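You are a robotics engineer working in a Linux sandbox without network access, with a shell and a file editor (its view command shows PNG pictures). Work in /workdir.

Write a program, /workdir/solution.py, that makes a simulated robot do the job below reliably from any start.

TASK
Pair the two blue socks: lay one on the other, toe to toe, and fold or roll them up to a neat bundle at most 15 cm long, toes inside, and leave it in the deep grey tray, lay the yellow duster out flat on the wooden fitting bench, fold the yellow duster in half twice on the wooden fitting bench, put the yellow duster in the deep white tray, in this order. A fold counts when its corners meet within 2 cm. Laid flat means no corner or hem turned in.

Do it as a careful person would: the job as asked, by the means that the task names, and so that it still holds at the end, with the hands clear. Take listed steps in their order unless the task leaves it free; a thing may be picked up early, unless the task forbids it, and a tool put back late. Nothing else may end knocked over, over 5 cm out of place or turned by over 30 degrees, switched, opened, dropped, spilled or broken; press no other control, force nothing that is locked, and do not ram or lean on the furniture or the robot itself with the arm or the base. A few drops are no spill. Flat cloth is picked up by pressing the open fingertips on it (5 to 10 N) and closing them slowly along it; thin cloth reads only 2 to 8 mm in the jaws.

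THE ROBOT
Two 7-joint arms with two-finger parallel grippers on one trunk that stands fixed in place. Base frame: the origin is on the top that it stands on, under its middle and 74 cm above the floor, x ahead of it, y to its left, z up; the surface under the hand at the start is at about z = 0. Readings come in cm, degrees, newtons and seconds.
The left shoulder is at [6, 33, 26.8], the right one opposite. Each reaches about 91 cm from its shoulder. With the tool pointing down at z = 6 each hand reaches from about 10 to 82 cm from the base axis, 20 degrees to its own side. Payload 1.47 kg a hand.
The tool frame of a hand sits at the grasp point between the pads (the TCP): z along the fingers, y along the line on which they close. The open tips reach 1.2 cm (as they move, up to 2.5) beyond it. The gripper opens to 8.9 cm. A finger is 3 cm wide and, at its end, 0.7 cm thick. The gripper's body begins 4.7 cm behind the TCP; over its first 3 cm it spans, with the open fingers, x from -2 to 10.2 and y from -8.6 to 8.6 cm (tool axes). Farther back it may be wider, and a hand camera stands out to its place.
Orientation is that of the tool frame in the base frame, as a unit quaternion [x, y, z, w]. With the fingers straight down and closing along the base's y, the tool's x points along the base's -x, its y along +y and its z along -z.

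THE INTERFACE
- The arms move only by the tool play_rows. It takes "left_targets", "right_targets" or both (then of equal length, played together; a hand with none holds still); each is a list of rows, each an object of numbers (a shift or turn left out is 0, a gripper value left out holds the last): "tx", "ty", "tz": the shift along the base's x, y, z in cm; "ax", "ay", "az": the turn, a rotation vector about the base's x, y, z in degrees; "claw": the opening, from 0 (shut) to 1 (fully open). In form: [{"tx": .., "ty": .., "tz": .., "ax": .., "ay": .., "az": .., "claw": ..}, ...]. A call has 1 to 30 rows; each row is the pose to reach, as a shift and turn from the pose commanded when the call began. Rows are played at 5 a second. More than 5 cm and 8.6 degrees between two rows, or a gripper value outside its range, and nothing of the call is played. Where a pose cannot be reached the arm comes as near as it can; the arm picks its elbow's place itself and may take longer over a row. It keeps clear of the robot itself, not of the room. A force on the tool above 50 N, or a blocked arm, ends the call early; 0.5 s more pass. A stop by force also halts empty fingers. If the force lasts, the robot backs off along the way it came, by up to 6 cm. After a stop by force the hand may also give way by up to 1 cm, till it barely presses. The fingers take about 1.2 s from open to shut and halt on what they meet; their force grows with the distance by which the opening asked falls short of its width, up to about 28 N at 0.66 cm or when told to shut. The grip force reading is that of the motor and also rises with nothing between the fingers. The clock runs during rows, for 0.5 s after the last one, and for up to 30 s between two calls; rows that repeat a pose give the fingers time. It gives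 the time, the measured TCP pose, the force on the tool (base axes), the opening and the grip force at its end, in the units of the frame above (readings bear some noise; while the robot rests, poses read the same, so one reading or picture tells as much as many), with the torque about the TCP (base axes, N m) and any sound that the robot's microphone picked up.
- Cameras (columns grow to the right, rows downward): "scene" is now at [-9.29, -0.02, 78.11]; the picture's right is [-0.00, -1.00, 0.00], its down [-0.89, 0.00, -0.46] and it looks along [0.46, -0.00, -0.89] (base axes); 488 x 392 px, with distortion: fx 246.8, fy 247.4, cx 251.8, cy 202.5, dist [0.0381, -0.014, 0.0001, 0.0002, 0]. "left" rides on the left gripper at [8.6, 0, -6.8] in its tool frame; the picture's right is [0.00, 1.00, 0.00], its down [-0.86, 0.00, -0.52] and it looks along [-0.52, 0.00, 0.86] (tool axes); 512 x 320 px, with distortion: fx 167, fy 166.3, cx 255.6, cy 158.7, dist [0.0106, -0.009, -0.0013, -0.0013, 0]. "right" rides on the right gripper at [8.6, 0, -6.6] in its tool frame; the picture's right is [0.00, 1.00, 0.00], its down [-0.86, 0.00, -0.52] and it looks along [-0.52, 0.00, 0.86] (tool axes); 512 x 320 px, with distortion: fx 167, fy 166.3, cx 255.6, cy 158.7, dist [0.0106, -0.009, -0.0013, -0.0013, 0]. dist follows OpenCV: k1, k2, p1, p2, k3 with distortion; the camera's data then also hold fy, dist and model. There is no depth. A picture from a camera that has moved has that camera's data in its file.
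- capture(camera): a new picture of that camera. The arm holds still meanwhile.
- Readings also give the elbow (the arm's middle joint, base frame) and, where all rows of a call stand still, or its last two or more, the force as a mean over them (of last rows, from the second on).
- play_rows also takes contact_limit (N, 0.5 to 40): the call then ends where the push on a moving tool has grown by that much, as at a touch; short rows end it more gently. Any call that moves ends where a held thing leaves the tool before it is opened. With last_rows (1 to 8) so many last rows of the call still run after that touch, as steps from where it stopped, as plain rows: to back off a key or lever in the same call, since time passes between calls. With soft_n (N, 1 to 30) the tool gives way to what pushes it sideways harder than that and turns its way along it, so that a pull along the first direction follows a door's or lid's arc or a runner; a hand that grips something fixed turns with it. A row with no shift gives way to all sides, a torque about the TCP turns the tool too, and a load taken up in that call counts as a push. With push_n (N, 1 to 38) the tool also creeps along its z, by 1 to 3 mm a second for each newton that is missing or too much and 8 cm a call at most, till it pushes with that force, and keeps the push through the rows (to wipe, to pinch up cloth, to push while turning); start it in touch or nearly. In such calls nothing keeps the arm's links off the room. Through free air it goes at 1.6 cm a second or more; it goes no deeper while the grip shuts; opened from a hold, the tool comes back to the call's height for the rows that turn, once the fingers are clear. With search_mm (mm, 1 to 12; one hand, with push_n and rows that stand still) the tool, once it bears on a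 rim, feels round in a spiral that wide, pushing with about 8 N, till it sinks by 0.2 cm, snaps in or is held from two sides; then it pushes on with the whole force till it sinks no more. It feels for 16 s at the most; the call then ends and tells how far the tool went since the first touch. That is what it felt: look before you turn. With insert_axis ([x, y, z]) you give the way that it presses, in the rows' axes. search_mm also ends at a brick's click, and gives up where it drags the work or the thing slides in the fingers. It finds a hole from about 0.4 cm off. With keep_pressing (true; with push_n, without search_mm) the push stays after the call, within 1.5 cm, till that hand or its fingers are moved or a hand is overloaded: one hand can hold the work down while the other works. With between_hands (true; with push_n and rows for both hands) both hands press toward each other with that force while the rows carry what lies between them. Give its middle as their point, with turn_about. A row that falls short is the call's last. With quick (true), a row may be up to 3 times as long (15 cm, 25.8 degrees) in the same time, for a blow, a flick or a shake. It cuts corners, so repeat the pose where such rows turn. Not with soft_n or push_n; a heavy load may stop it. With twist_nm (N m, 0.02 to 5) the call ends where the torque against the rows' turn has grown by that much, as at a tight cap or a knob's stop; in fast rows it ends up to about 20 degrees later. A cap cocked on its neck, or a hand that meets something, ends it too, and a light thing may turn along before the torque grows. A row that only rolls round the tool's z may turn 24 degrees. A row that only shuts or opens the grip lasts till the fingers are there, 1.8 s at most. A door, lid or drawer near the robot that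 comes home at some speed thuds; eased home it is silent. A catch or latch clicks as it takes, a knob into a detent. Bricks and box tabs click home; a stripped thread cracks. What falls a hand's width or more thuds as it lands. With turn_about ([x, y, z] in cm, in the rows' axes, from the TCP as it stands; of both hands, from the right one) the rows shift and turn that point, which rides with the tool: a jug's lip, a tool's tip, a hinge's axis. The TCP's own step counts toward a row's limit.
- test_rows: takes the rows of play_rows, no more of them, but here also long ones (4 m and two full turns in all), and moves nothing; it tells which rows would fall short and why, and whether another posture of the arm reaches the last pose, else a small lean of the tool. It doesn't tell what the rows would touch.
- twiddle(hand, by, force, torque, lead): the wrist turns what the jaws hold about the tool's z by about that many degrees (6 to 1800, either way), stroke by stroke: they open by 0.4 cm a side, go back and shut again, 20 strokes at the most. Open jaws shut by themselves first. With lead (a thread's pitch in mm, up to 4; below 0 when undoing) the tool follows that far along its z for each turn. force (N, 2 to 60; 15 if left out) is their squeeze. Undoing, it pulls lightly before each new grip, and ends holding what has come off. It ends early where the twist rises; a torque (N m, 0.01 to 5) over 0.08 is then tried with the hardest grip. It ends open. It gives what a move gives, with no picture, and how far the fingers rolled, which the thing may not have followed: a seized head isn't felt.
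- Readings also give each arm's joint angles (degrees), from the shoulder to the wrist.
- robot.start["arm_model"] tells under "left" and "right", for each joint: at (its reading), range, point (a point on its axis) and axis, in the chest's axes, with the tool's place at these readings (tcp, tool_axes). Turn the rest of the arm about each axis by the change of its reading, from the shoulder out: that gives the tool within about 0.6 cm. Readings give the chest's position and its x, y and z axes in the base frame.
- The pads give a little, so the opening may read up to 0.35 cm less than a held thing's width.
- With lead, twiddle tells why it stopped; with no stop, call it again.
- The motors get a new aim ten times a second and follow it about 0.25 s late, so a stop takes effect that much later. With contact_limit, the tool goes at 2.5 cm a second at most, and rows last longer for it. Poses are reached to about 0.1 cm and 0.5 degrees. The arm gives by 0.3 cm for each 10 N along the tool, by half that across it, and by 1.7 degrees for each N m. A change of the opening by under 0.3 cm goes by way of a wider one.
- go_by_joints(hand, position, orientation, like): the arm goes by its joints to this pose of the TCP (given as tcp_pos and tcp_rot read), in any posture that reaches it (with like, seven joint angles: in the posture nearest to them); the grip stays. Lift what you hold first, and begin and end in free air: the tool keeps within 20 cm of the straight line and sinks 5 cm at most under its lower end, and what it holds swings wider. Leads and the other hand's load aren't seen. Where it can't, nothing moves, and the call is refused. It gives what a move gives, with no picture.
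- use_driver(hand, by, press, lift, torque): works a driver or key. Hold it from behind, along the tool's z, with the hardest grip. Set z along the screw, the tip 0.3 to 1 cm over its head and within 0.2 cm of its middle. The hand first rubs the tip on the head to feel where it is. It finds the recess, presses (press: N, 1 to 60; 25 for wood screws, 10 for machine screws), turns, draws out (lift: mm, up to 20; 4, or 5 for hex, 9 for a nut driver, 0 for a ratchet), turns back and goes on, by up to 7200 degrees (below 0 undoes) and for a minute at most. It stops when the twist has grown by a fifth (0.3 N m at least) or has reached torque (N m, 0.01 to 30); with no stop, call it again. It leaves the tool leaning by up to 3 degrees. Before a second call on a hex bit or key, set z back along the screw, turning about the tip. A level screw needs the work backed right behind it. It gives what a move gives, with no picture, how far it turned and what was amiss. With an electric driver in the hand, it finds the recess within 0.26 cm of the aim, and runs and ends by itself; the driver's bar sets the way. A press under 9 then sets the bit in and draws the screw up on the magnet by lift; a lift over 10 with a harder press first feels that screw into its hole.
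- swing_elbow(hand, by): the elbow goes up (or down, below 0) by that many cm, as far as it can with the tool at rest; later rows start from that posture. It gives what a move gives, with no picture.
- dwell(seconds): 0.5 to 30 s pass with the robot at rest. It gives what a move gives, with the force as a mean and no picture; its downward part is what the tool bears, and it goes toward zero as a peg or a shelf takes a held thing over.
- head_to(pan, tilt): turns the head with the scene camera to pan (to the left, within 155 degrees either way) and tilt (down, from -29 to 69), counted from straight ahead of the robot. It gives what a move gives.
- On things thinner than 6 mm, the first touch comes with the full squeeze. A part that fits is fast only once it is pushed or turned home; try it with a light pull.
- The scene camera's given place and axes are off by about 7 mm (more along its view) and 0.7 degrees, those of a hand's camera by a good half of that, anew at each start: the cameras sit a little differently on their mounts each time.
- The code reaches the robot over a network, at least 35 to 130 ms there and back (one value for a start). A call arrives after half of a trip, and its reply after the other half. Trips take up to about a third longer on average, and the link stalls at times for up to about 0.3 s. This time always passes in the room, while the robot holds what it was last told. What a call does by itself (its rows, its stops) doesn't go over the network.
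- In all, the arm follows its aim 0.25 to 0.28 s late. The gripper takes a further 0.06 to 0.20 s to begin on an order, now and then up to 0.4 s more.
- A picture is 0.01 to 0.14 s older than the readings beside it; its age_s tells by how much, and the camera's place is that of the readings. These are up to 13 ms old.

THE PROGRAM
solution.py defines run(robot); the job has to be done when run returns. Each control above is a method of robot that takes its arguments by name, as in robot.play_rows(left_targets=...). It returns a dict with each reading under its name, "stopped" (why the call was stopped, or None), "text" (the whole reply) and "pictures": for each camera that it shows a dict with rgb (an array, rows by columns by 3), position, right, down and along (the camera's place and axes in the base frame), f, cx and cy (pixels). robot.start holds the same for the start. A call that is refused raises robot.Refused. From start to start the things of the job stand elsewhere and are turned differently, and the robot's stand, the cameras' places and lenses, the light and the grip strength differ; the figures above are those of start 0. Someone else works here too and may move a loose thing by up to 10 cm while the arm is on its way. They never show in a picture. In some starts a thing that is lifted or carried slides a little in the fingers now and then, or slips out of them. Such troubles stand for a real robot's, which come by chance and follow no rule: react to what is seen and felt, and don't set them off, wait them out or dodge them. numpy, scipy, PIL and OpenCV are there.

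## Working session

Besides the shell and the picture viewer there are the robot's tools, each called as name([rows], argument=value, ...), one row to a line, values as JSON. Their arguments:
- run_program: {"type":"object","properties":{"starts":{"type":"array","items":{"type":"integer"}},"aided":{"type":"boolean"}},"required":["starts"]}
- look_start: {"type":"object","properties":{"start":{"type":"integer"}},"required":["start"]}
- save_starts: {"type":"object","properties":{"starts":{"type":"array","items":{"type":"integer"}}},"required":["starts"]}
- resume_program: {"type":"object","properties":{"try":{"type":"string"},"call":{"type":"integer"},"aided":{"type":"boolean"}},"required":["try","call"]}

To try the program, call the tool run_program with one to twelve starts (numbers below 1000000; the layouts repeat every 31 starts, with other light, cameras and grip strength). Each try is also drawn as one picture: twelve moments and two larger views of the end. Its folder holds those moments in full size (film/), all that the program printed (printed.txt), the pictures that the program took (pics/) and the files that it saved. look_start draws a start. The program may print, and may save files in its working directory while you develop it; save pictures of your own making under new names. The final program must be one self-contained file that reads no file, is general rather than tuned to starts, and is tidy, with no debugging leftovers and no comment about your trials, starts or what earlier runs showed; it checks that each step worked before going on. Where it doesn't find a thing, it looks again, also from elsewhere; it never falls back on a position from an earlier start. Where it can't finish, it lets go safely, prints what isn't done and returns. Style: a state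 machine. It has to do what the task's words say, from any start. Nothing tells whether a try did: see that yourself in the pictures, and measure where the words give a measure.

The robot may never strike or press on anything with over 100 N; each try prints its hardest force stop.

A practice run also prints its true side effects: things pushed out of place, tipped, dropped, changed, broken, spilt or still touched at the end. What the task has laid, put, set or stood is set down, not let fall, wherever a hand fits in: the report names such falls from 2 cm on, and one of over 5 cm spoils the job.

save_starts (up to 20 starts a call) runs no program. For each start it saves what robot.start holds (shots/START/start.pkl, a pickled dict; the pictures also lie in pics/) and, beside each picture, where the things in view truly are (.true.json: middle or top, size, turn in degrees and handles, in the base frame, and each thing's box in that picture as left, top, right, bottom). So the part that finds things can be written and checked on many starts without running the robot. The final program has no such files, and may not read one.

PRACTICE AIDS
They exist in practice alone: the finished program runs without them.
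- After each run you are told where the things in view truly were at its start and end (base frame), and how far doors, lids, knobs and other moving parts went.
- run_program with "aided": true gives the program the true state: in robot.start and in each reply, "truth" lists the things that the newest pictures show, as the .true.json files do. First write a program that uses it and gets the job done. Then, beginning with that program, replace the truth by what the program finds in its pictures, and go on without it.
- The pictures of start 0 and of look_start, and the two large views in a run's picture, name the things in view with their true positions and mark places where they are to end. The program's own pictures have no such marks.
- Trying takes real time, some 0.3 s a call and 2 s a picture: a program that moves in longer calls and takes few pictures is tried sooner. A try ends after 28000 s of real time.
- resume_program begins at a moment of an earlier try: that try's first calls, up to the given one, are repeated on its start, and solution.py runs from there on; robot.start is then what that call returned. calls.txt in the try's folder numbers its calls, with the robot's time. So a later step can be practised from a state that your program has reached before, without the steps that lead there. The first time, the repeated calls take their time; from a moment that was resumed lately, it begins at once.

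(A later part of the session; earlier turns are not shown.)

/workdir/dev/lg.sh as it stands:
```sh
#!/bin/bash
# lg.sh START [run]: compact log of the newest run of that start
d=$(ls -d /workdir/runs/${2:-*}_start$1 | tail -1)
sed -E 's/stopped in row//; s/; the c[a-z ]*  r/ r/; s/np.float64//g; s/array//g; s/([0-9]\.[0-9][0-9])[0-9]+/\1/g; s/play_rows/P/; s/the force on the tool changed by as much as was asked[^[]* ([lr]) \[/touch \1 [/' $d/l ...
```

```bash
cd /workdir; cat src/d_plans.py; cat dev/d2.py dev/e11.py dev/tail.py dev/build.sh dev/lc.sh
```

```text
# --------------------------------------------------------------------------------------------
# Plans for the duster
# --------------------------------------------------------------------------------------------

SIDE = 30.0                 # room to allow for the laid-out duster
RUN_UP = 5.0                # how far its hem is dragged when it is laid
HANG = 30.0                 # height at which it is held up
CORNER_JAWS = 4.0           # opening for a pinch at a corner
OVERHANG = 0.5              # how far outside a hem the outer finger starts
SIDE_IN = 1.2               # how far from the hem beside it a corner is pinched
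LAND = 2.5                  # how far short of its place a folded-over hem is let go
LAYERS_JAWS, LAYERS_OVERHANG, LAYERS_LAND = 4.5, 0.5, 2.5   # the same for two layers
SIGN = {"left": 1.0, "right": -1.0}


def corner_grip(corner, toward, turn_side):
    """The pinch at a corner that closes across the hem which leads most nearly toward a heading."""
    hem = max((turned(corner.inward, a) for a in (-45, 45)), key=lambda leg: leg @ toward)
    close = np.sqrt(2) * corner.inward - hem
    return Pose(corner.xy + close * (CORNER_JAWS / 2 - OVERHANG) + hem * SIDE_IN, 0.0, heading(hem * turn_side))


def upright_margin(room, hand, xy, axis):
    """The margin for pinching at points with the camera one way or the other along an axis."""
    return np.max([room.margin(hand, unwound(hand, Pose(xy, 0.0, heading(axis * side)))) for side in (-1, 1)], axis=0)


def carry_margin(room, hand, xy, z, axis):
    """The same for carrying, where the hand may lean at a small cost."""
    leans = [room.leaning(hand, unwound(hand, Pose(xy, z, heading(axis * side)))) for side in (-1, 1)]
    return np.max([np.minimum(margin, 1.0) - norm(lean) / 60 for lean, margin in leans], axis=0)


def pair_score(room, stages):
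    """How well both arms can take the poses of a two-handed move. The first poses are pinches."""
    scores = []
    for number, poses in enumerate(stages):
        if number == 0:
            scores += [3 * np.minimum(room.margin(hand, pose), 1.0) - 3 for hand, pose in poses.items()]
        else:
            leans = {hand: room.leaning(hand, pose) for hand, pose in poses.items()}
            scores += [3 * np.minimum(margin, 0.0) - norm(lean) / 30 for lean, margin in leans.values()]
            poses = {hand: replace(pose, lean=leans[hand][0]) for hand, pose in poses.items()}
        scores.append(np.minimum(Arm("left", poses["left"]).gap(Arm("right", poses["right"])) - 3.0, 0.0))
    return np.min(np.broadcast_arrays(*scores), axis=0)


class Sites:
    """Places where both hands can lay the duster out and fold it, with a score for each."""

    def __init__(self, room, keep=500):
        x, y, angle = (v.ravel() for v in np.meshgrid(np.arange(10.0, 75.0, 2.0), np.arange(-45.0, 60.0, 2.0), np.arange(0.0, 360.0, 7.5)))
        centre, ahead = np.stack([x, y], -1), unit(angle)
        across = left_of(ahead) * np.sign(ahead[:, :1])
        use = (across[:, 1] > 0.45) & (room.free(centre) > SIDE / 2)
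        centre, ahead, across = centre[use], ahead[use], across[use]
        rim = [(a, b) for a in np.linspace(-SIDE / 2 - RUN_UP / 2, SIDE / 2, 7) for b in np.linspace(-SIDE / 2, SIDE / 2, 7)]
        clear = np.min([room.free(centre + ahead * a + across * b) for a, b in rim], axis=0)
        use = clear > 1.0
        centre, ahead, across, clear = centre[use], ahead[use], across[use], clear[use]

        def both(margin, along, *z):
            return np.min([margin(room, hand, centre + ahead * along + across * SIGN[hand] * (SIDE / 2 - SIDE_IN), *z, across)
                           for hand in HANDS], axis=0)

        pinch = [both(upright_margin, end * (SIDE / 2 - 1.5)) for end in (1, -1)]
        reach = [both(carry_margin, end * (SIDE / 2 - 2.0), 1.0) for end in (1, -1)]
        lay = np.minimum(both(carry_margin, -SIDE / 2 - RUN_UP, HANG), reach[0])
        fold = np.maximum(np.minimum(pinch[0], reach[1]), np.minimum(pinch[1], reach[0]))
        score = (3 * lay + 3 * np.minimum(fold, 1.0) + np.clip(pinch, -3.0, 2.5).sum(axis=0) / 2
                 + 0.7 * np.minimum(clear, 6.0) + 2 * across[:, 1])
        best = np.concatenate([np.nonzero(way)[0][np.argsort(-score[way])[:keep // 2]] for way in (ahead[:, 0] > 0, ahead[:, 0] <= 0)])
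        self.centre, self.ahead, self.across = centre[best], ahead[best], across[best]
        self.score = score[best] - score.max(initial=-np.inf)


@dataclass
class Spread:
    """How to take the duster by two corners and lay it out."""
    score: float
    grips: dict
    turns: dict
    centre: np.ndarray
    ahead: np.ndarray
    across: np.ndarray

    def held(self, along, z, gap):
        return {hand: Pose(self.centre + self.ahead * along + self.across * SIGN[hand] * gap / 2, z, self.turns[hand]) for hand in HANDS}


def plan_spread(room, sites, corners):
    """The best way to lay the duster out by the corner for each hand."""
    hem = direction(corners["left"].xy - corners["right"].xy)
    swing = wrap(heading(sites.across) - heading(hem))
    body = np.sign(cross(hem, corners["left"].inward + corners["right"].inward))
    flipped = body * cross(sites.across, sites.ahead) > 0
    plans = []
    for sides in ((-1, -1), (1, -1), (1, 1), (-1, 1)):
        grips = {hand: unwound(hand, corner_grip(corners[hand], -SIGN[hand] * hem, side)) for hand, side in zip(HANDS, sides)}
        if pair_score(room, [grips]) < -4:
            continue
        turns = {hand: wrap(heading(sites.across), grips[hand].turn + swing, 180.0) for hand in HANDS}
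        ways = Spread(0.0, grips, turns, sites.centre, sites.ahead, sites.across)
        hang = ways.held(-SIDE / 2 - RUN_UP, HANG, norm(grips["left"].xy - grips["right"].xy) - 1.0)
        halfway = {hand: replace(grips[hand].toward(hang[hand], 0.4), z=HANG - 5) for hand in HANDS}
        score = (2 * pair_score(room, [grips, halfway, hang, ways.held(SIDE / 2 - 1.5, 1.0, SIDE - 2 * SIDE_IN)]) + sites.score
                 - 4.0 * flipped - np.abs(swing) / 90 - norm(hang["left"].xy - grips["left"].xy) / 60)
        i = score.argmax()
        plans.append(Spread(score[i], grips, {hand: turns[hand][i] for hand in HANDS}, sites.centre[i], sites.ahead[i], sites.across[i]))
    return max(plans, key=lambda plan: plan.score, default=None)


def fold_path(grip, goal, end_height):
    """The arc along which a pinched hem is carried over to a goal."""
    way = goal - grip.xy
    return [replace(grip, xy=grip.xy + way * share, z=max(rise * norm(way), end_height + lift))
            for share, rise, lift in ((0.03, 0.0, 1.5), (0.25, 0.28, 0.0), (0.5, 0.38, 0.0), (0.75, 0.28, 0.0), (0.95, 0.0, 2.0), (1.0, 0.0, 0.0))]


def plan_first_fold(room, corners):
    """The best hem to carry over with both hands: its score, the pinches and where they go."""
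    plans = []
    for i in range(4):
        for order in (1, -1):
            source = dict(zip(HANDS, (corners[i], corners[(i + 1) % 4])[::order]))
            target = dict(zip(HANDS, (corners[i - 1], corners[(i + 2) % 4])[::order]))
            hem = direction(source["left"].xy - source["right"].xy)
            over = direction(sum(target[hand].xy - source[hand].xy for hand in HANDS))
            goals = {hand: target[hand].xy - over * LAND - SIGN[hand] * hem * SIDE_IN for hand in HANDS}
            for sides in ((-1, -1), (1, -1), (1, 1), (-1, 1)) if hem[1] > 0.2 else ():
                grips = {hand: unwound(hand, corner_grip(source[hand], -SIGN[hand] * hem, side)) for hand, side in zip(HANDS, sides)}
                paths = {hand: fold_path(grips[hand], goals[hand], 1.0) for hand in HANDS}
                score = pair_score(room, [grips] + [{hand: paths[hand][k] for hand in HANDS} for k in (2, -1)])
                plans.append((score + 0.3 * hem[1], grips, goals))
    return max(plans, key=lambda plan: plan[0])


def plan_second_fold(room, box):
    """The best end of the halved duster to carry over: its score, the hand, the pinch and its goal."""
    plans = []
    for hand in HANDS:
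        for over in unit(box.angle + np.array([0.0, 180.0])):
            xy = box.centre - over * (box.size[0] / 2 - LAYERS_JAWS / 2 + LAYERS_OVERHANG)
            goal = box.centre + over * (box.size[0] / 2 - LAYERS_LAND)
            for side in (-90, 90):
                grip = unwound(hand, Pose(xy, 0.0, heading(over) + side))
                lean, margin = room.leaning(hand, Pose.stacked(fold_path(grip, goal, 2.0)))
                score = min(room.margin(hand, grip), 1.0) + min(margin.min(), 0.0) - norm(lean).max() / 60
                plans.append((score + 0.1 * (hand == "left"), hand, grip, goal))
    return max(plans, key=lambda plan: plan[0])


def plan_drag(room, corner):
    """The best way to pull the duster along by a corner, so that it opens and comes to lie where
    both hands reach it: its score, the hand, the pinch and the pose at which the pull ends."""
    ends = Grid((40.0, 10.0), 48.0, 4.0).points.reshape(-1, 2)
    ends = ends[(room.free(ends) > 5.0) & (norm(ends - corner.xy) > 20.0)]
    length, way = norm(ends - corner.xy), direction(ends - corner.xy)
    tails = ends - 24.0 * way
    leftward = way[:, 1:] > 0
    reach = np.minimum(upright_margin(room, "left", np.where(leftward, ends, tails), way),
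                       upright_margin(room, "right", np.where(leftward, tails, ends), way))
    lying = np.min([room.free(ends - way * back) - width for back, width in ((0, 6), (8, 10), (16, 14), (24, 14))], axis=0)
    passing = np.min([room.off_obstacles(ends - way * length[:, None] * share) for share in np.linspace(0, 0.8, 9)], axis=0)
    score = (np.minimum(reach, 4.0) + 0.6 * np.minimum(lying, 0.0) + 0.3 * np.minimum(passing - 12.0, 0.0)
             - 1.5 * (way @ corner.inward) + 2 * np.abs(way[:, 1]) - np.abs(length - 38.0) / 12)
    plans = []
    for hand in HANDS:
        for leg, side in ((45, 1), (45, -1), (-45, 1), (-45, -1)):
            grip = unwound(hand, corner_grip(corner, turned(corner.inward, leg), side))
            end = Pose(ends, 1.0, grip.turn + wrap(heading(-way) - heading(corner.inward)))
            total = score + 5 * (min(room.margin(hand, grip), 0.5) + np.minimum(room.leaning(hand, end)[1], 0.0))
            plans.append((total.max() - abs(Arm(hand, grip).roll) / 300, hand, grip, end.at(total.argmax())))
    return max(plans, key=lambda plan: plan[0])
import json
WATCH=['yell']
P=dict(z=0.9,wipe=0,fwipe=0,fz=1.2,f2z=1.8,slack=0.4,ropen=0.5)
class Job:
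    def __init__(s,r):
        s.arms=A=Arms(r); T=r.start['truth']
        b=[t for t in T if 'bench' in t['name']][0]
        s.room=A.room=Room(Box(V(*b['top'][:2]),b['yaw'],V(134,78)))
        for t in T:
            if 'tray' in t['name']: s.room.trays[t['name'].split()[1]]=Box(V(*t.get('centre',t.get('top'))[:2]),t['yaw'],V(21,20))
            if 'duster' in t['name']: s.at=V(*t['centre'][:2])
        for h in HANDS: A.corrected(View(r.start['pictures'][h]),h)
        s.sites=Sites(s.room)
    def find(s,name):
        note(name)
        for _ in range(3):
            v=s.arms.look(s.at); sh=cloth_in(v,is_yellow,s.at)[0]; s.at=sh.box.centre
            if sh.whole: break
            s.at=s.at+3*direction(sh.outline[sh.unseen].mean(axis=0)-s.at)
        log('area',round(sh.area),sh.whole,sh.box.size,[(c.xy.round(1).tolist(),round(c.quality(),2)) for c in sh.corners() if c.quality()>0.1]); return sh
    def take(s,grips,shape,opening,top=1.0,then=()):
        A=s.arms; A.travel({h:g.shifted(up=7) for h,g in grips.items()},opening=opening,then=then); out={}
        for h,g in grips.items():
            d=shift_since(shape,A.picture(h),is_yellow,g.xy); log('shift',h,d)
            if d is None: raise Setback('moved')
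            out[h]=g.shifted(d)
        A.pinch(out,top); return out
    def drag(s,shape):
        A=s.arms; plans=[(plan_drag(s.room,c),c) for c in shape.corners() if c.quality()>0.02]
        (sc,h,g,end),c=max(plans,key=lambda p:p[0][0]+8*p[1].quality()); log('drag',sc,h,g,end)
        g=s.take({h:g},shape,CORNER_JAWS,1.5,then=[end.shifted(up=5)])[h]; L=norm(end.xy-g.xy)
        A.glide({h:[g.shifted(up=3),replace(g.toward(end,10/L),z=6,turn=end.turn),replace(g.toward(end,1-5/L),z=6,turn=end.turn),end]},3.5)
        A.let_go([h],CORNER_JAWS+0.5); s.at=end.xy-13*direction(end.xy-g.xy)
    def best_spread(s,shape):
        cs=[c for c in shape.corners() if c.quality()>0.2]; best=None
        for a in cs:
            for b in cs:
                e=a.xy-b.xy
                if not(19<norm(e)<33 and direction(e)[1]>0.1): continue
                skew=max(abs(wrap(heading(a.inward)-heading(-e))),abs(wrap(heading(b.inward)-heading(e))))
                if cross(e,a.inward)*cross(e,b.inward)<0 or skew>100: continue
                p=plan_spread(s.room,s.sites,dict(left=a,right=b))
                if p is None or p.score<-14: continue
                p.score+=10*a.quality()*b.quality()
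                if best is None or p.score>best.score: best=p
        return best
    def spread(s,shape,p):
        A=s.arms; log('spread',p); g=s.take(p.grips,shape,CORNER_JAWS); gap=norm(g['left'].xy-g['right'].xy)-1.0
        top=-SIDE/2-RUN_UP; hang=p.held(top,HANG,gap); e=direction(g['left'].xy-g['right'].xy)
        def path(*ps): return {h:[q[h] for q in ps] for h in HANDS}
        def between(share,z):
            mid=(g['left'].xy+g['right'].xy)/2*(1-share)+(p.centre+p.ahead*top)*share; ee=turned(e,share*wrap(heading(p.across)-heading(e)))
            return {h:Pose(mid+ee*SIGN[h]*gap/2,z,g[h].toward(hang[h],share).turn) for h in HANDS}
        A.glide(path(between(0,3),between(0.4,HANG-5),between(0.7,HANG),hang),3.5)
        hit=A.feel({h:s.room.within_reach(h,q) for h,q in p.held(top,HANG,SIDE+4).items()},0.2,2.5); gap=norm(A.pose('left').xy-A.pose('right').xy); log('taut',hit,gap); gap-=P['slack']
        A.glide(path(p.held(top,HANG,gap))); A.picture('scene'); end=SIDE/2-1.5
        A.glide(path(p.held(top+3,HANG-4.5,gap),p.held(end-17,17,gap),p.held(end-3,3.5,gap),p.held(end,P['z'],gap)),2.5)
        A.let_go(HANDS,CORNER_JAWS+P['ropen'],wipe={h:p.ahead*P['wipe'] for h in HANDS} if P['wipe'] else None); s.at=p.centre
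    def fold1(s,shape,cs):
        A=s.arms; sc,g,goals=plan_first_fold(s.room,cs); log('fold1',sc,g,goals); g=s.take(g,shape,CORNER_JAWS)
        e=direction(g['left'].xy-g['right'].xy); paths={h:fold_path(g[h],goals[h],P['fz']) for h in HANDS}
        paths={h:[q.shifted(-e*SIGN[h]*0.3*(i<5)) for i,q in enumerate(paths[h])] for h in HANDS}
        A.glide(paths,2.5); A.picture('left'); d=direction(goals['left']-g['left'].xy)
        A.let_go(HANDS,CORNER_JAWS+P['ropen'],wipe={h:d*P['fwipe'] for h in HANDS} if P['fwipe'] else None); s.at=s.at+d*7
    def fold2(s,shape):
        A=s.arms; sc,h,g,goal=plan_second_fold(s.room,shape.box); log('fold2',sc,h,g,goal)
        g=s.take({h:g},shape,LAYERS_JAWS,1.5,then=fold_path(g,goal,2))[h]; d=direction(goal-g.xy)
        A.glide({h:fold_path(g,goal,P['f2z'])},2.5); A.picture(h)
        A.let_go([h],LAYERS_JAWS+P['ropen'],wipe={h:d*P['fwipe']} if P['fwipe'] else None); s.at=s.at+d*7
    def recover(s):
        A=s.arms; hs=[h for h in HANDS if A.opening[h]<1]
        if hs:
            A.glide({h:[replace(A.pose(h),z=2.0)] for h in hs},3.0); s.at=np.mean([A.pose(h).xy for h in hs],axis=0); A.let_go(hs,4.5)
    def flatten(s,tries=4):
        for i in range(tries+1):
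            sh=s.find(f'look{i}'); cs=flat_square(sh)
            if cs: return sh,cs
            if i==tries: return None,None
            try:
                p=s.best_spread(sh)
                s.spread(sh,p) if p else s.drag(sh)
            except Setback as e: log('SETBACK',e); s.recover()
VAR=[(8,8,5,.4,.25),(14,14,5,.4,.25),(0,0,5,-1,.3),(0,0,6.5,-1,.5),(8,22,5,.4,.25),(22,22,4,.3,.25),(7,16,6.5,.4,.25),(0,0,5,.4,.8),(10,25,3.7,.3,.25)]
def scoop(J,shape,h,edge,inward,turn,v):
    A=J.arms; th0,th1,w,oh,press=v; g=Pose(edge+inward*(w/2-oh),0,turn)
    A.travel({h:g.shifted(up=7)},opening=w); d=shift_since(shape,A.picture(h),is_yellow,g.xy); log('shift',d)
    if d is not None: g=g.shifted(d)
    def at(o):
        th=th0+(th1-th0)*min((w-o)/(w-1),1); sn=np.sin(np.radians(th))
        return replace(g,z=max((o/2+.7)*sn,.7-o/2*sn)-press,lean=inward*th)
    A.glide({h:[at(w).shifted(up=1.2)]},3); A.glide({h:[at(w)]},0.4); F=[A.force(h)[2]]
    for o in(w*.75,w*.5,w*.25): A.set_jaws({h:at(o)},o); F.append(A.force(h)[2])
    A.set_jaws({h:at(0)},0,4); w0=A.width(h)
    try: A.glide({h:[g.shifted(up=3)]},1.5)
    except Setback as e: log(e)
    log('RES',json.dumps(dict(s=START,v=v,w0=w0,w1=A.width(h),F=F))); A.picture(h); return g
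def main(r):
    k={7:0,0:1,2:2,4:3,10:4,14:5,8:6,13:7,25:8,9:9,16:10,27:11}[START%31]; G=globals()
    G['CORNER_JAWS'],G['OVERHANG']=[(4.0,0.5),(4.0,0.5),(3.5,0.5)][k%3]
    G['LAND']=[3.8,4.2,3.4][k%3]; P['fz']=[1.6,2.0][k%2]; P['ropen']=[0.5,-1.0][k//6]
    log(k,P,CORNER_JAWS,OVERHANG,LAND); J=Job(r); A=J.arms; sh,cs=J.flatten(4)
    if not cs: return
    J.fold1(sh,cs); res=[]
    for n in range(4):
        sh=J.find(f'half{n}'); sc,h,g,goal=plan_second_fold(J.room,sh.box); inward=direction(goal-g.xy); edge=g.xy-inward*(LAYERS_JAWS/2-LAYERS_OVERHANG)
        v=VAR[(k*3+n+k//3)%9] if n<3 else max(res)[1]
        g=scoop(J,sh,h,edge,inward,g.turn,v); res.append((min(A.width(h),0.75)-0.01*v[2],v))
        if n<3:
            A.glide({h:[g.shifted(inward*0.5,up=1.6)]},1.5); A.let_go([h],v[2])
    goal=goal-inward*(v[2]-LAYERS_LAND-0.3); A.glide({h:fold_path(g,goal,2.6)[1:]},2.5); A.picture(h); A.let_go([h],4.0); J.at=J.at+inward*7; J.find('fold2')


# ---- development aids ----
import os, time
np.set_printoptions(precision=2, suppress=True, linewidth=200)
START = int(os.getcwd().split('start')[-1].split('_')[0])
def log(*a):
    with open('log.txt','a') as f: print(*a,file=f)
class Spy:
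    def __init__(s, robot):
        s.r=robot; s.start=robot.start; s.Refused=robot.Refused; s.n=0; s.truth=robot.start.get('truth'); s.t=0
    def __getattr__(s,name):
        def call(**k):
            t=time.time(); r=getattr(s.r,name)(**k); s.n+=1; s.t=r.get('time_s',s.t)
            hs=[h for h in HANDS if h+'_targets' in k or k.get('hand')==h]
            n=max([len(k.get(h+'_targets',[])) for h in HANDS])
            log(f"[{s.n}] {name} {n or ''} r{time.time()-t:.0f} t{r.get('time_s','')} {(r.get('stopped') or '')[:90]} {' '.join(r.get('pictures',{}))}", *[f"{h[0]} {r.get(h+'_tcp_pos')} F{r.get(h+'_ft_force')} w{r.get(h+'_gripper_width')} g{r.get(h+'_gripper_force')} E{np.round(r.get(h+'_elbow',0)).astype(int).tolist()} J{np.round(r.get(h+'_joint angles',0)).astype(int).tolist()}".replace(', ',',') for h in hs])
            if name=='capture' and isinstance(r.get('truth'),list):
                s.truth=r['truth']
                for t in r['truth']:
                    if 'own_corners' in t and t['name'][:4] in WATCH: log('     T',t['name'][:4],t['own_corners'],'top',t['top_z'],'open',t['lies_open'])
            return r
        return call
WATCH=['blue','yell']
_pic=Arms.picture
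def _picture(self,camera):
    v=_pic(self,camera); v.tag=f'{self.robot.n:03d}'
    import pickle; os.makedirs('views',exist_ok=True)
    pickle.dump(dict(v.__dict__,rgb=v.rgb.astype(np.uint8),blocked=np.packbits(v.blocked)),open(f'views/{v.tag}_{camera}_{NOTE[0]}.pkl','wb')); return v
Arms.picture=_picture
NOTE=['']
def note(t): NOTE[0]=t; log('==',t)
def run(robot):
    import traceback
    r=Spy(robot); log('start',START,time.ctime())
    try: main(r)
    except Exception as e: log(traceback.format_exc()); print('EXC',repr(e)[:100])
    log('end',time.ctime())
def V(*a): return np.array(a,float)
#!/bin/bash
cd /workdir; cat src/[a-y]_*.py "$@" > solution.py; python -m py_compile solution.py && wc -l solution.py
#!/bin/bash
# lc.sh START [run]: log without captures, truth, elbows and joints
W=400 /workdir/dev/lg.sh $1 $2 | grep -v "capture\|     T" | sed -E 's/ E\[[^]]*\] J\[[^]]*\]//g; s/ r[0-9]+ t[0-9.]+//; s/ +/ /g; s/Pose//g; s/, lean=\(\[0\., 0\.\]\)//g' | cut -c1-${C:-170}
```

```bash
cd /workdir; cat dev/t1.py dev/v_all.py dev/lays.py dev/e6.py; nproc; free -g; ls runs/018_start10 runs/018_start10/* | head -40
```

```text
import sys,json,glob; 
src=''.join(open(f).read() for f in sorted(glob.glob('/workdir/src/[a-y]_*.py'))); exec(src)
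np.set_printoptions(precision=2,suppress=True,linewidth=160)
def loadv(f):
    p=json.load(open(f[:-4]+'.json')); p['rgb']=cv2.imread(f)[:,:,::-1].copy(); return View(p)
def top(view,centre,half=20,z=0.3,cell=0.1):
    g=Grid(centre,half,cell); c,seen=view.from_above(g,z); im=np.clip(c-4,0,255).astype(np.uint8)[::-1,::-1].copy()
    im[~seen[::-1,::-1]]//=2
    n=im.shape[0]-1
    px=lambda p:(int(round(n-(p[1]-g.origin[1])/cell)),int(round(n-(p[0]-g.origin[0])/cell)))
    return im,px
def tile(ims,cols,out='/workdir/view/a.png'):
    h=max(i.shape[0] for i in ims); w=max(i.shape[1] for i in ims)
    ims=[np.pad(i,((0,h-i.shape[0]),(0,w-i.shape[1]),(0,0))) for i in ims]
    while len(ims)%cols: ims.append(np.zeros_like(ims[0]))
    cv2.imwrite(out,np.vstack([np.hstack(ims[i:i+cols]) for i in range(0,len(ims),cols)])[:,:,::-1])
def text(im,t,p=(3,12),c=(255,0,0)): cv2.putText(im,t,p,0,0.42,c,1,cv2.LINE_AA)
def show_duster(v,around,half=21,cell=0.1):
    sh=cloth_in(v,is_yellow,around)
    if not sh: return top(v,around,half,cell=cell)[0]
    s=sh[0]; im,px=top(v,s.box.centre,half,cell=cell)
    for c in s.corners():
        cv2.circle(im,px(c.xy),2,(255,0,0),-1); text(im,f'{c.quality():.2f} {c.angle:.0f}',(px(c.xy)[0]-30,px(c.xy)[1]-5),(0,0,160))
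    text(im,f'{s.area:.0f} {s.whole}'); return im
import pickle
def pv(f):
    d=pickle.load(open(f,'rb')); v=View.__new__(View); v.__dict__.update(d); v.rgb=v.rgb.astype(np.float32); v.blocked=np.unpackbits(d['blocked'])[:v.rgb.shape[0]*v.rgb.shape[1]].reshape(v.rgb.shape[:2])>0; return v
def views(start,pat,run='*'):
    d=sorted(glob.glob(f'/workdir/runs/{run}_start{start}'))[-1]; return sorted(glob.glob(f'{d}/views/{pat}.pkl'))
exec(open('/workdir/dev/t1.py').read())
import os
# v_all.py cols pattern starts... : every overview picture, from above
cols=int(sys.argv[1]); pat=sys.argv[2]; ims=[]
for s in sys.argv[3:]:
    row={}
    for f in views(s,pat):
        v=pv(f); b=os.path.basename(f)[:-4].split('_')
        if b[1]=='scene' or v.position[2]<30: continue
        im=show_duster(v,v.position[:2],half=20,cell=0.165); text(im,f'{s} {b[2]} {b[0]}',(3,im.shape[0]-5)); row[b[2]]=im
    row=list(row.values())
    ims+=row if len(sys.argv)==4 else row[-cols:]+[np.zeros((9,9,3),np.uint8)]*(cols-len(row))
tile(ims,cols*(6//cols))
def layout(s):
    th={}
    for k in [s]+[x for x in map(int,__import__('os').listdir('/workdir/shots')) if x%31==s and x!=s]:
      for c in('scene','left','right'):
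        for t in json.load(open(f'/workdir/shots/{k}/pics/000_{c}.true.json'))['things']:
            if 'bench' in t['name']: th['bench']=Box(np.array(t['top'][:2]),t['yaw'],np.array(t['size']))
            elif 'tray' in t['name']: th[t['name'].split()[1]]=Box(np.array(t.get('centre',t.get('top'))[:2]),t['yaw'],np.array([21.,20]) if 'white' in t['name'] else np.array([20.,19]))
            elif 'duster' in t['name']: th['duster']=t
    R=Room(th['bench']); R.trays={k:th[k] for k in('white','grey') if k in th}; R.duster=th['duster']; return R
def draw(R,cell=0.4):
    im=np.full((330,420,3),255,np.uint8); px=lambda p:np.round(np.stack([(100-p[...,1])/cell,(110-p[...,0])/cell],-1)).astype(np.int32)
    cv2.fillPoly(im,[px(R.bench.corners())],(235,215,180))
    for t in R.trays.values(): cv2.fillPoly(im,[px(t.corners())],(130,130,130))
    for f in(*SHOULDER.values(),np.zeros(2)): cv2.circle(im,tuple(px(f[:2])),int(6.5/cell),(0,0,0),-1)
    cv2.circle(im,tuple(px(np.array(R.duster['centre'][:2]))),int(9/cell),(230,190,0),1)
    return im,px
L='left'
def V(x,y,z=0): return np.array([x,y,z],float)
OFF=V(0,-11.7); Z=V(0,0,1)
def stack(b,T,close,far,lat=0,dang=0,w=3.0,slack=1.5):
    d=U(dang); yaw=pin(b,L,T,close,w=w)
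    def P(o,s_,z,lean): return pose(o+d*s_+[0,0,z],yaw,lean,dang)
    T2=T+OFF; n=U(dang+90)*lat
    go(b,3.5,left=[P(T,1,4,5),P(T,9,12,15),P(T,22,25,30),P(T,32,37,45)])
    go(b,2,left=[P(T2+n,far,37,45)]); b.snap(L)
    go(b,2.5,left=[P(T2+n,far,35.5,45),P(T2+n*.6,20,20+slack+(35-far)*.6,35),P(T2,7,7+slack,25),P(T2,0,1.2,20)])
    release(b,[L]); look(b,L,[40,50])
def press(b,h,xy,close,w,top,F=7,near=-100,to=0.0):
    yaw=wrap(close-90,near,180)
    def P(z,ww): return pose(np.r_[xy[:2],z],yaw,w=ww)
    go(b,4.5,w/8.89,**{h:[P(top+4,w),P(top,w)]})
    b.play(**{h:b.line(h,*P(-0.4,w),step=0.5)},contact_limit=4)
    z0=b.pos(h)[2]-tip(w); log('surface',z0)
    b.play(**{h:[P(z0-0.03*F,max(to,0.5))+(to/8.89,)]}); return yaw
def fold(b,src,dst,yaw,end,lean=0,apex=0.85):
    Lh=np.linalg.norm(dst-src)/2; d=(dst-src)/2/Lh; a=ang(d)
    go(b,2.5,left=[pose(src+d*1+Z*3,yaw),pose(src+d*Lh*.55+Z*Lh*.65,yaw),pose(src+d*Lh+Z*(Lh*apex+1),yaw),pose(dst-d*Lh*.45+Z*(Lh*.55+end*.7),yaw,-lean*.6,a),pose(dst+Z*end,yaw,-lean,a)])
    b.snap(L); release(b,[L],w=3.5); look(b,L,[45,48],z=20)
def run(robot):
    b=Bot(robot); s=which(robot)//31; log('start',s, time.ctime()); b.lastT=robot.start['truth']
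    T,c,far,lat,dang=[(V(24.4,58.6),20,35,0,0),(V(24.4,58.6),0,35,0,0),(V(24.2,58.5),35,35,0,0),(V(24.4,58.6),20,37,0,0),
        (V(24.4,58.6),20,35,-2,0),(V(25.6,57.8),45,34,0,3),(V(24.0,59.4),10,35,0,-2),(V(24.4,58.6),20,35,0,0)][s]
    stack(b,T,c,far,lat,dang)
    src=V(24.6,50.0) if s%2 else V(25.2,49.3); c=0 if s%4<2 else -25
    yaw=press(b,L,src,c,4.5,1.5); b.snap(L)
    fold(b,src,V(78-src[0],src[1]),yaw,2.0,lean=0 if s<4 else 25)
    src=V(40.3,43.6)
    yaw=press(b,L,src,28 if s%2 else 10,5.5,3); b.snap(L)
    fold(b,src,src+U(28)*15.5,yaw,3.2,lean=0 if s<4 else 25)
    log(time.ctime())
2
               total        used        free      shared  buff/cache   available
Mem:               3           0           3           0           0           3
Swap:              0           0           0
runs/018_start10/calls.txt
runs/018_start10/film.png
runs/018_start10/log.txt
runs/018_start10/printed.txt
runs/018_start10/solution.py

runs/018_start10:
calls.txt
film.png
log.txt
printed.txt
solution.py
views

runs/018_start10/views:
002_right_look0.pkl
005_left_look0.pkl
```

```bash
cd /workdir; for s in 10 25 14; do echo "--- $s"; W=330 dev/lg.sh $s | grep -v "capture\|     T" | tail -22 | cut -c1-260 | grep -v "^ *File\|^    " | tail -9; done
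```

```text
--- 10

Traceback (most recent call last):
<run_path>.Setback: the left hand fell short

end Tue Dec 22 09:08:55 2026
--- 25

Traceback (most recent call last):
<run_path>.Setback: the left hand fell short

end Tue Dec 22 09:09:21 2026
--- 14
[78] P 4 r4 t125.7   l [27.48,-16.78,12.04] F[0.1,0.3,0.4] w3.68 g0.1 E[1,14,49] J[-63,-35,121,107,35,58,62]
== half2
[79] P 11 r4 t128.1   l [22.61,-12.77,23.49] F[-0.4,-0.9,0.3] w8.87 g0.0 E[-3,18,51] J[-40,-34,97,103,26,80,115]
Traceback (most recent call last):
<run_path>.Setback: the left hand fell short

end Tue Dec 22 09:14:37 2026
```

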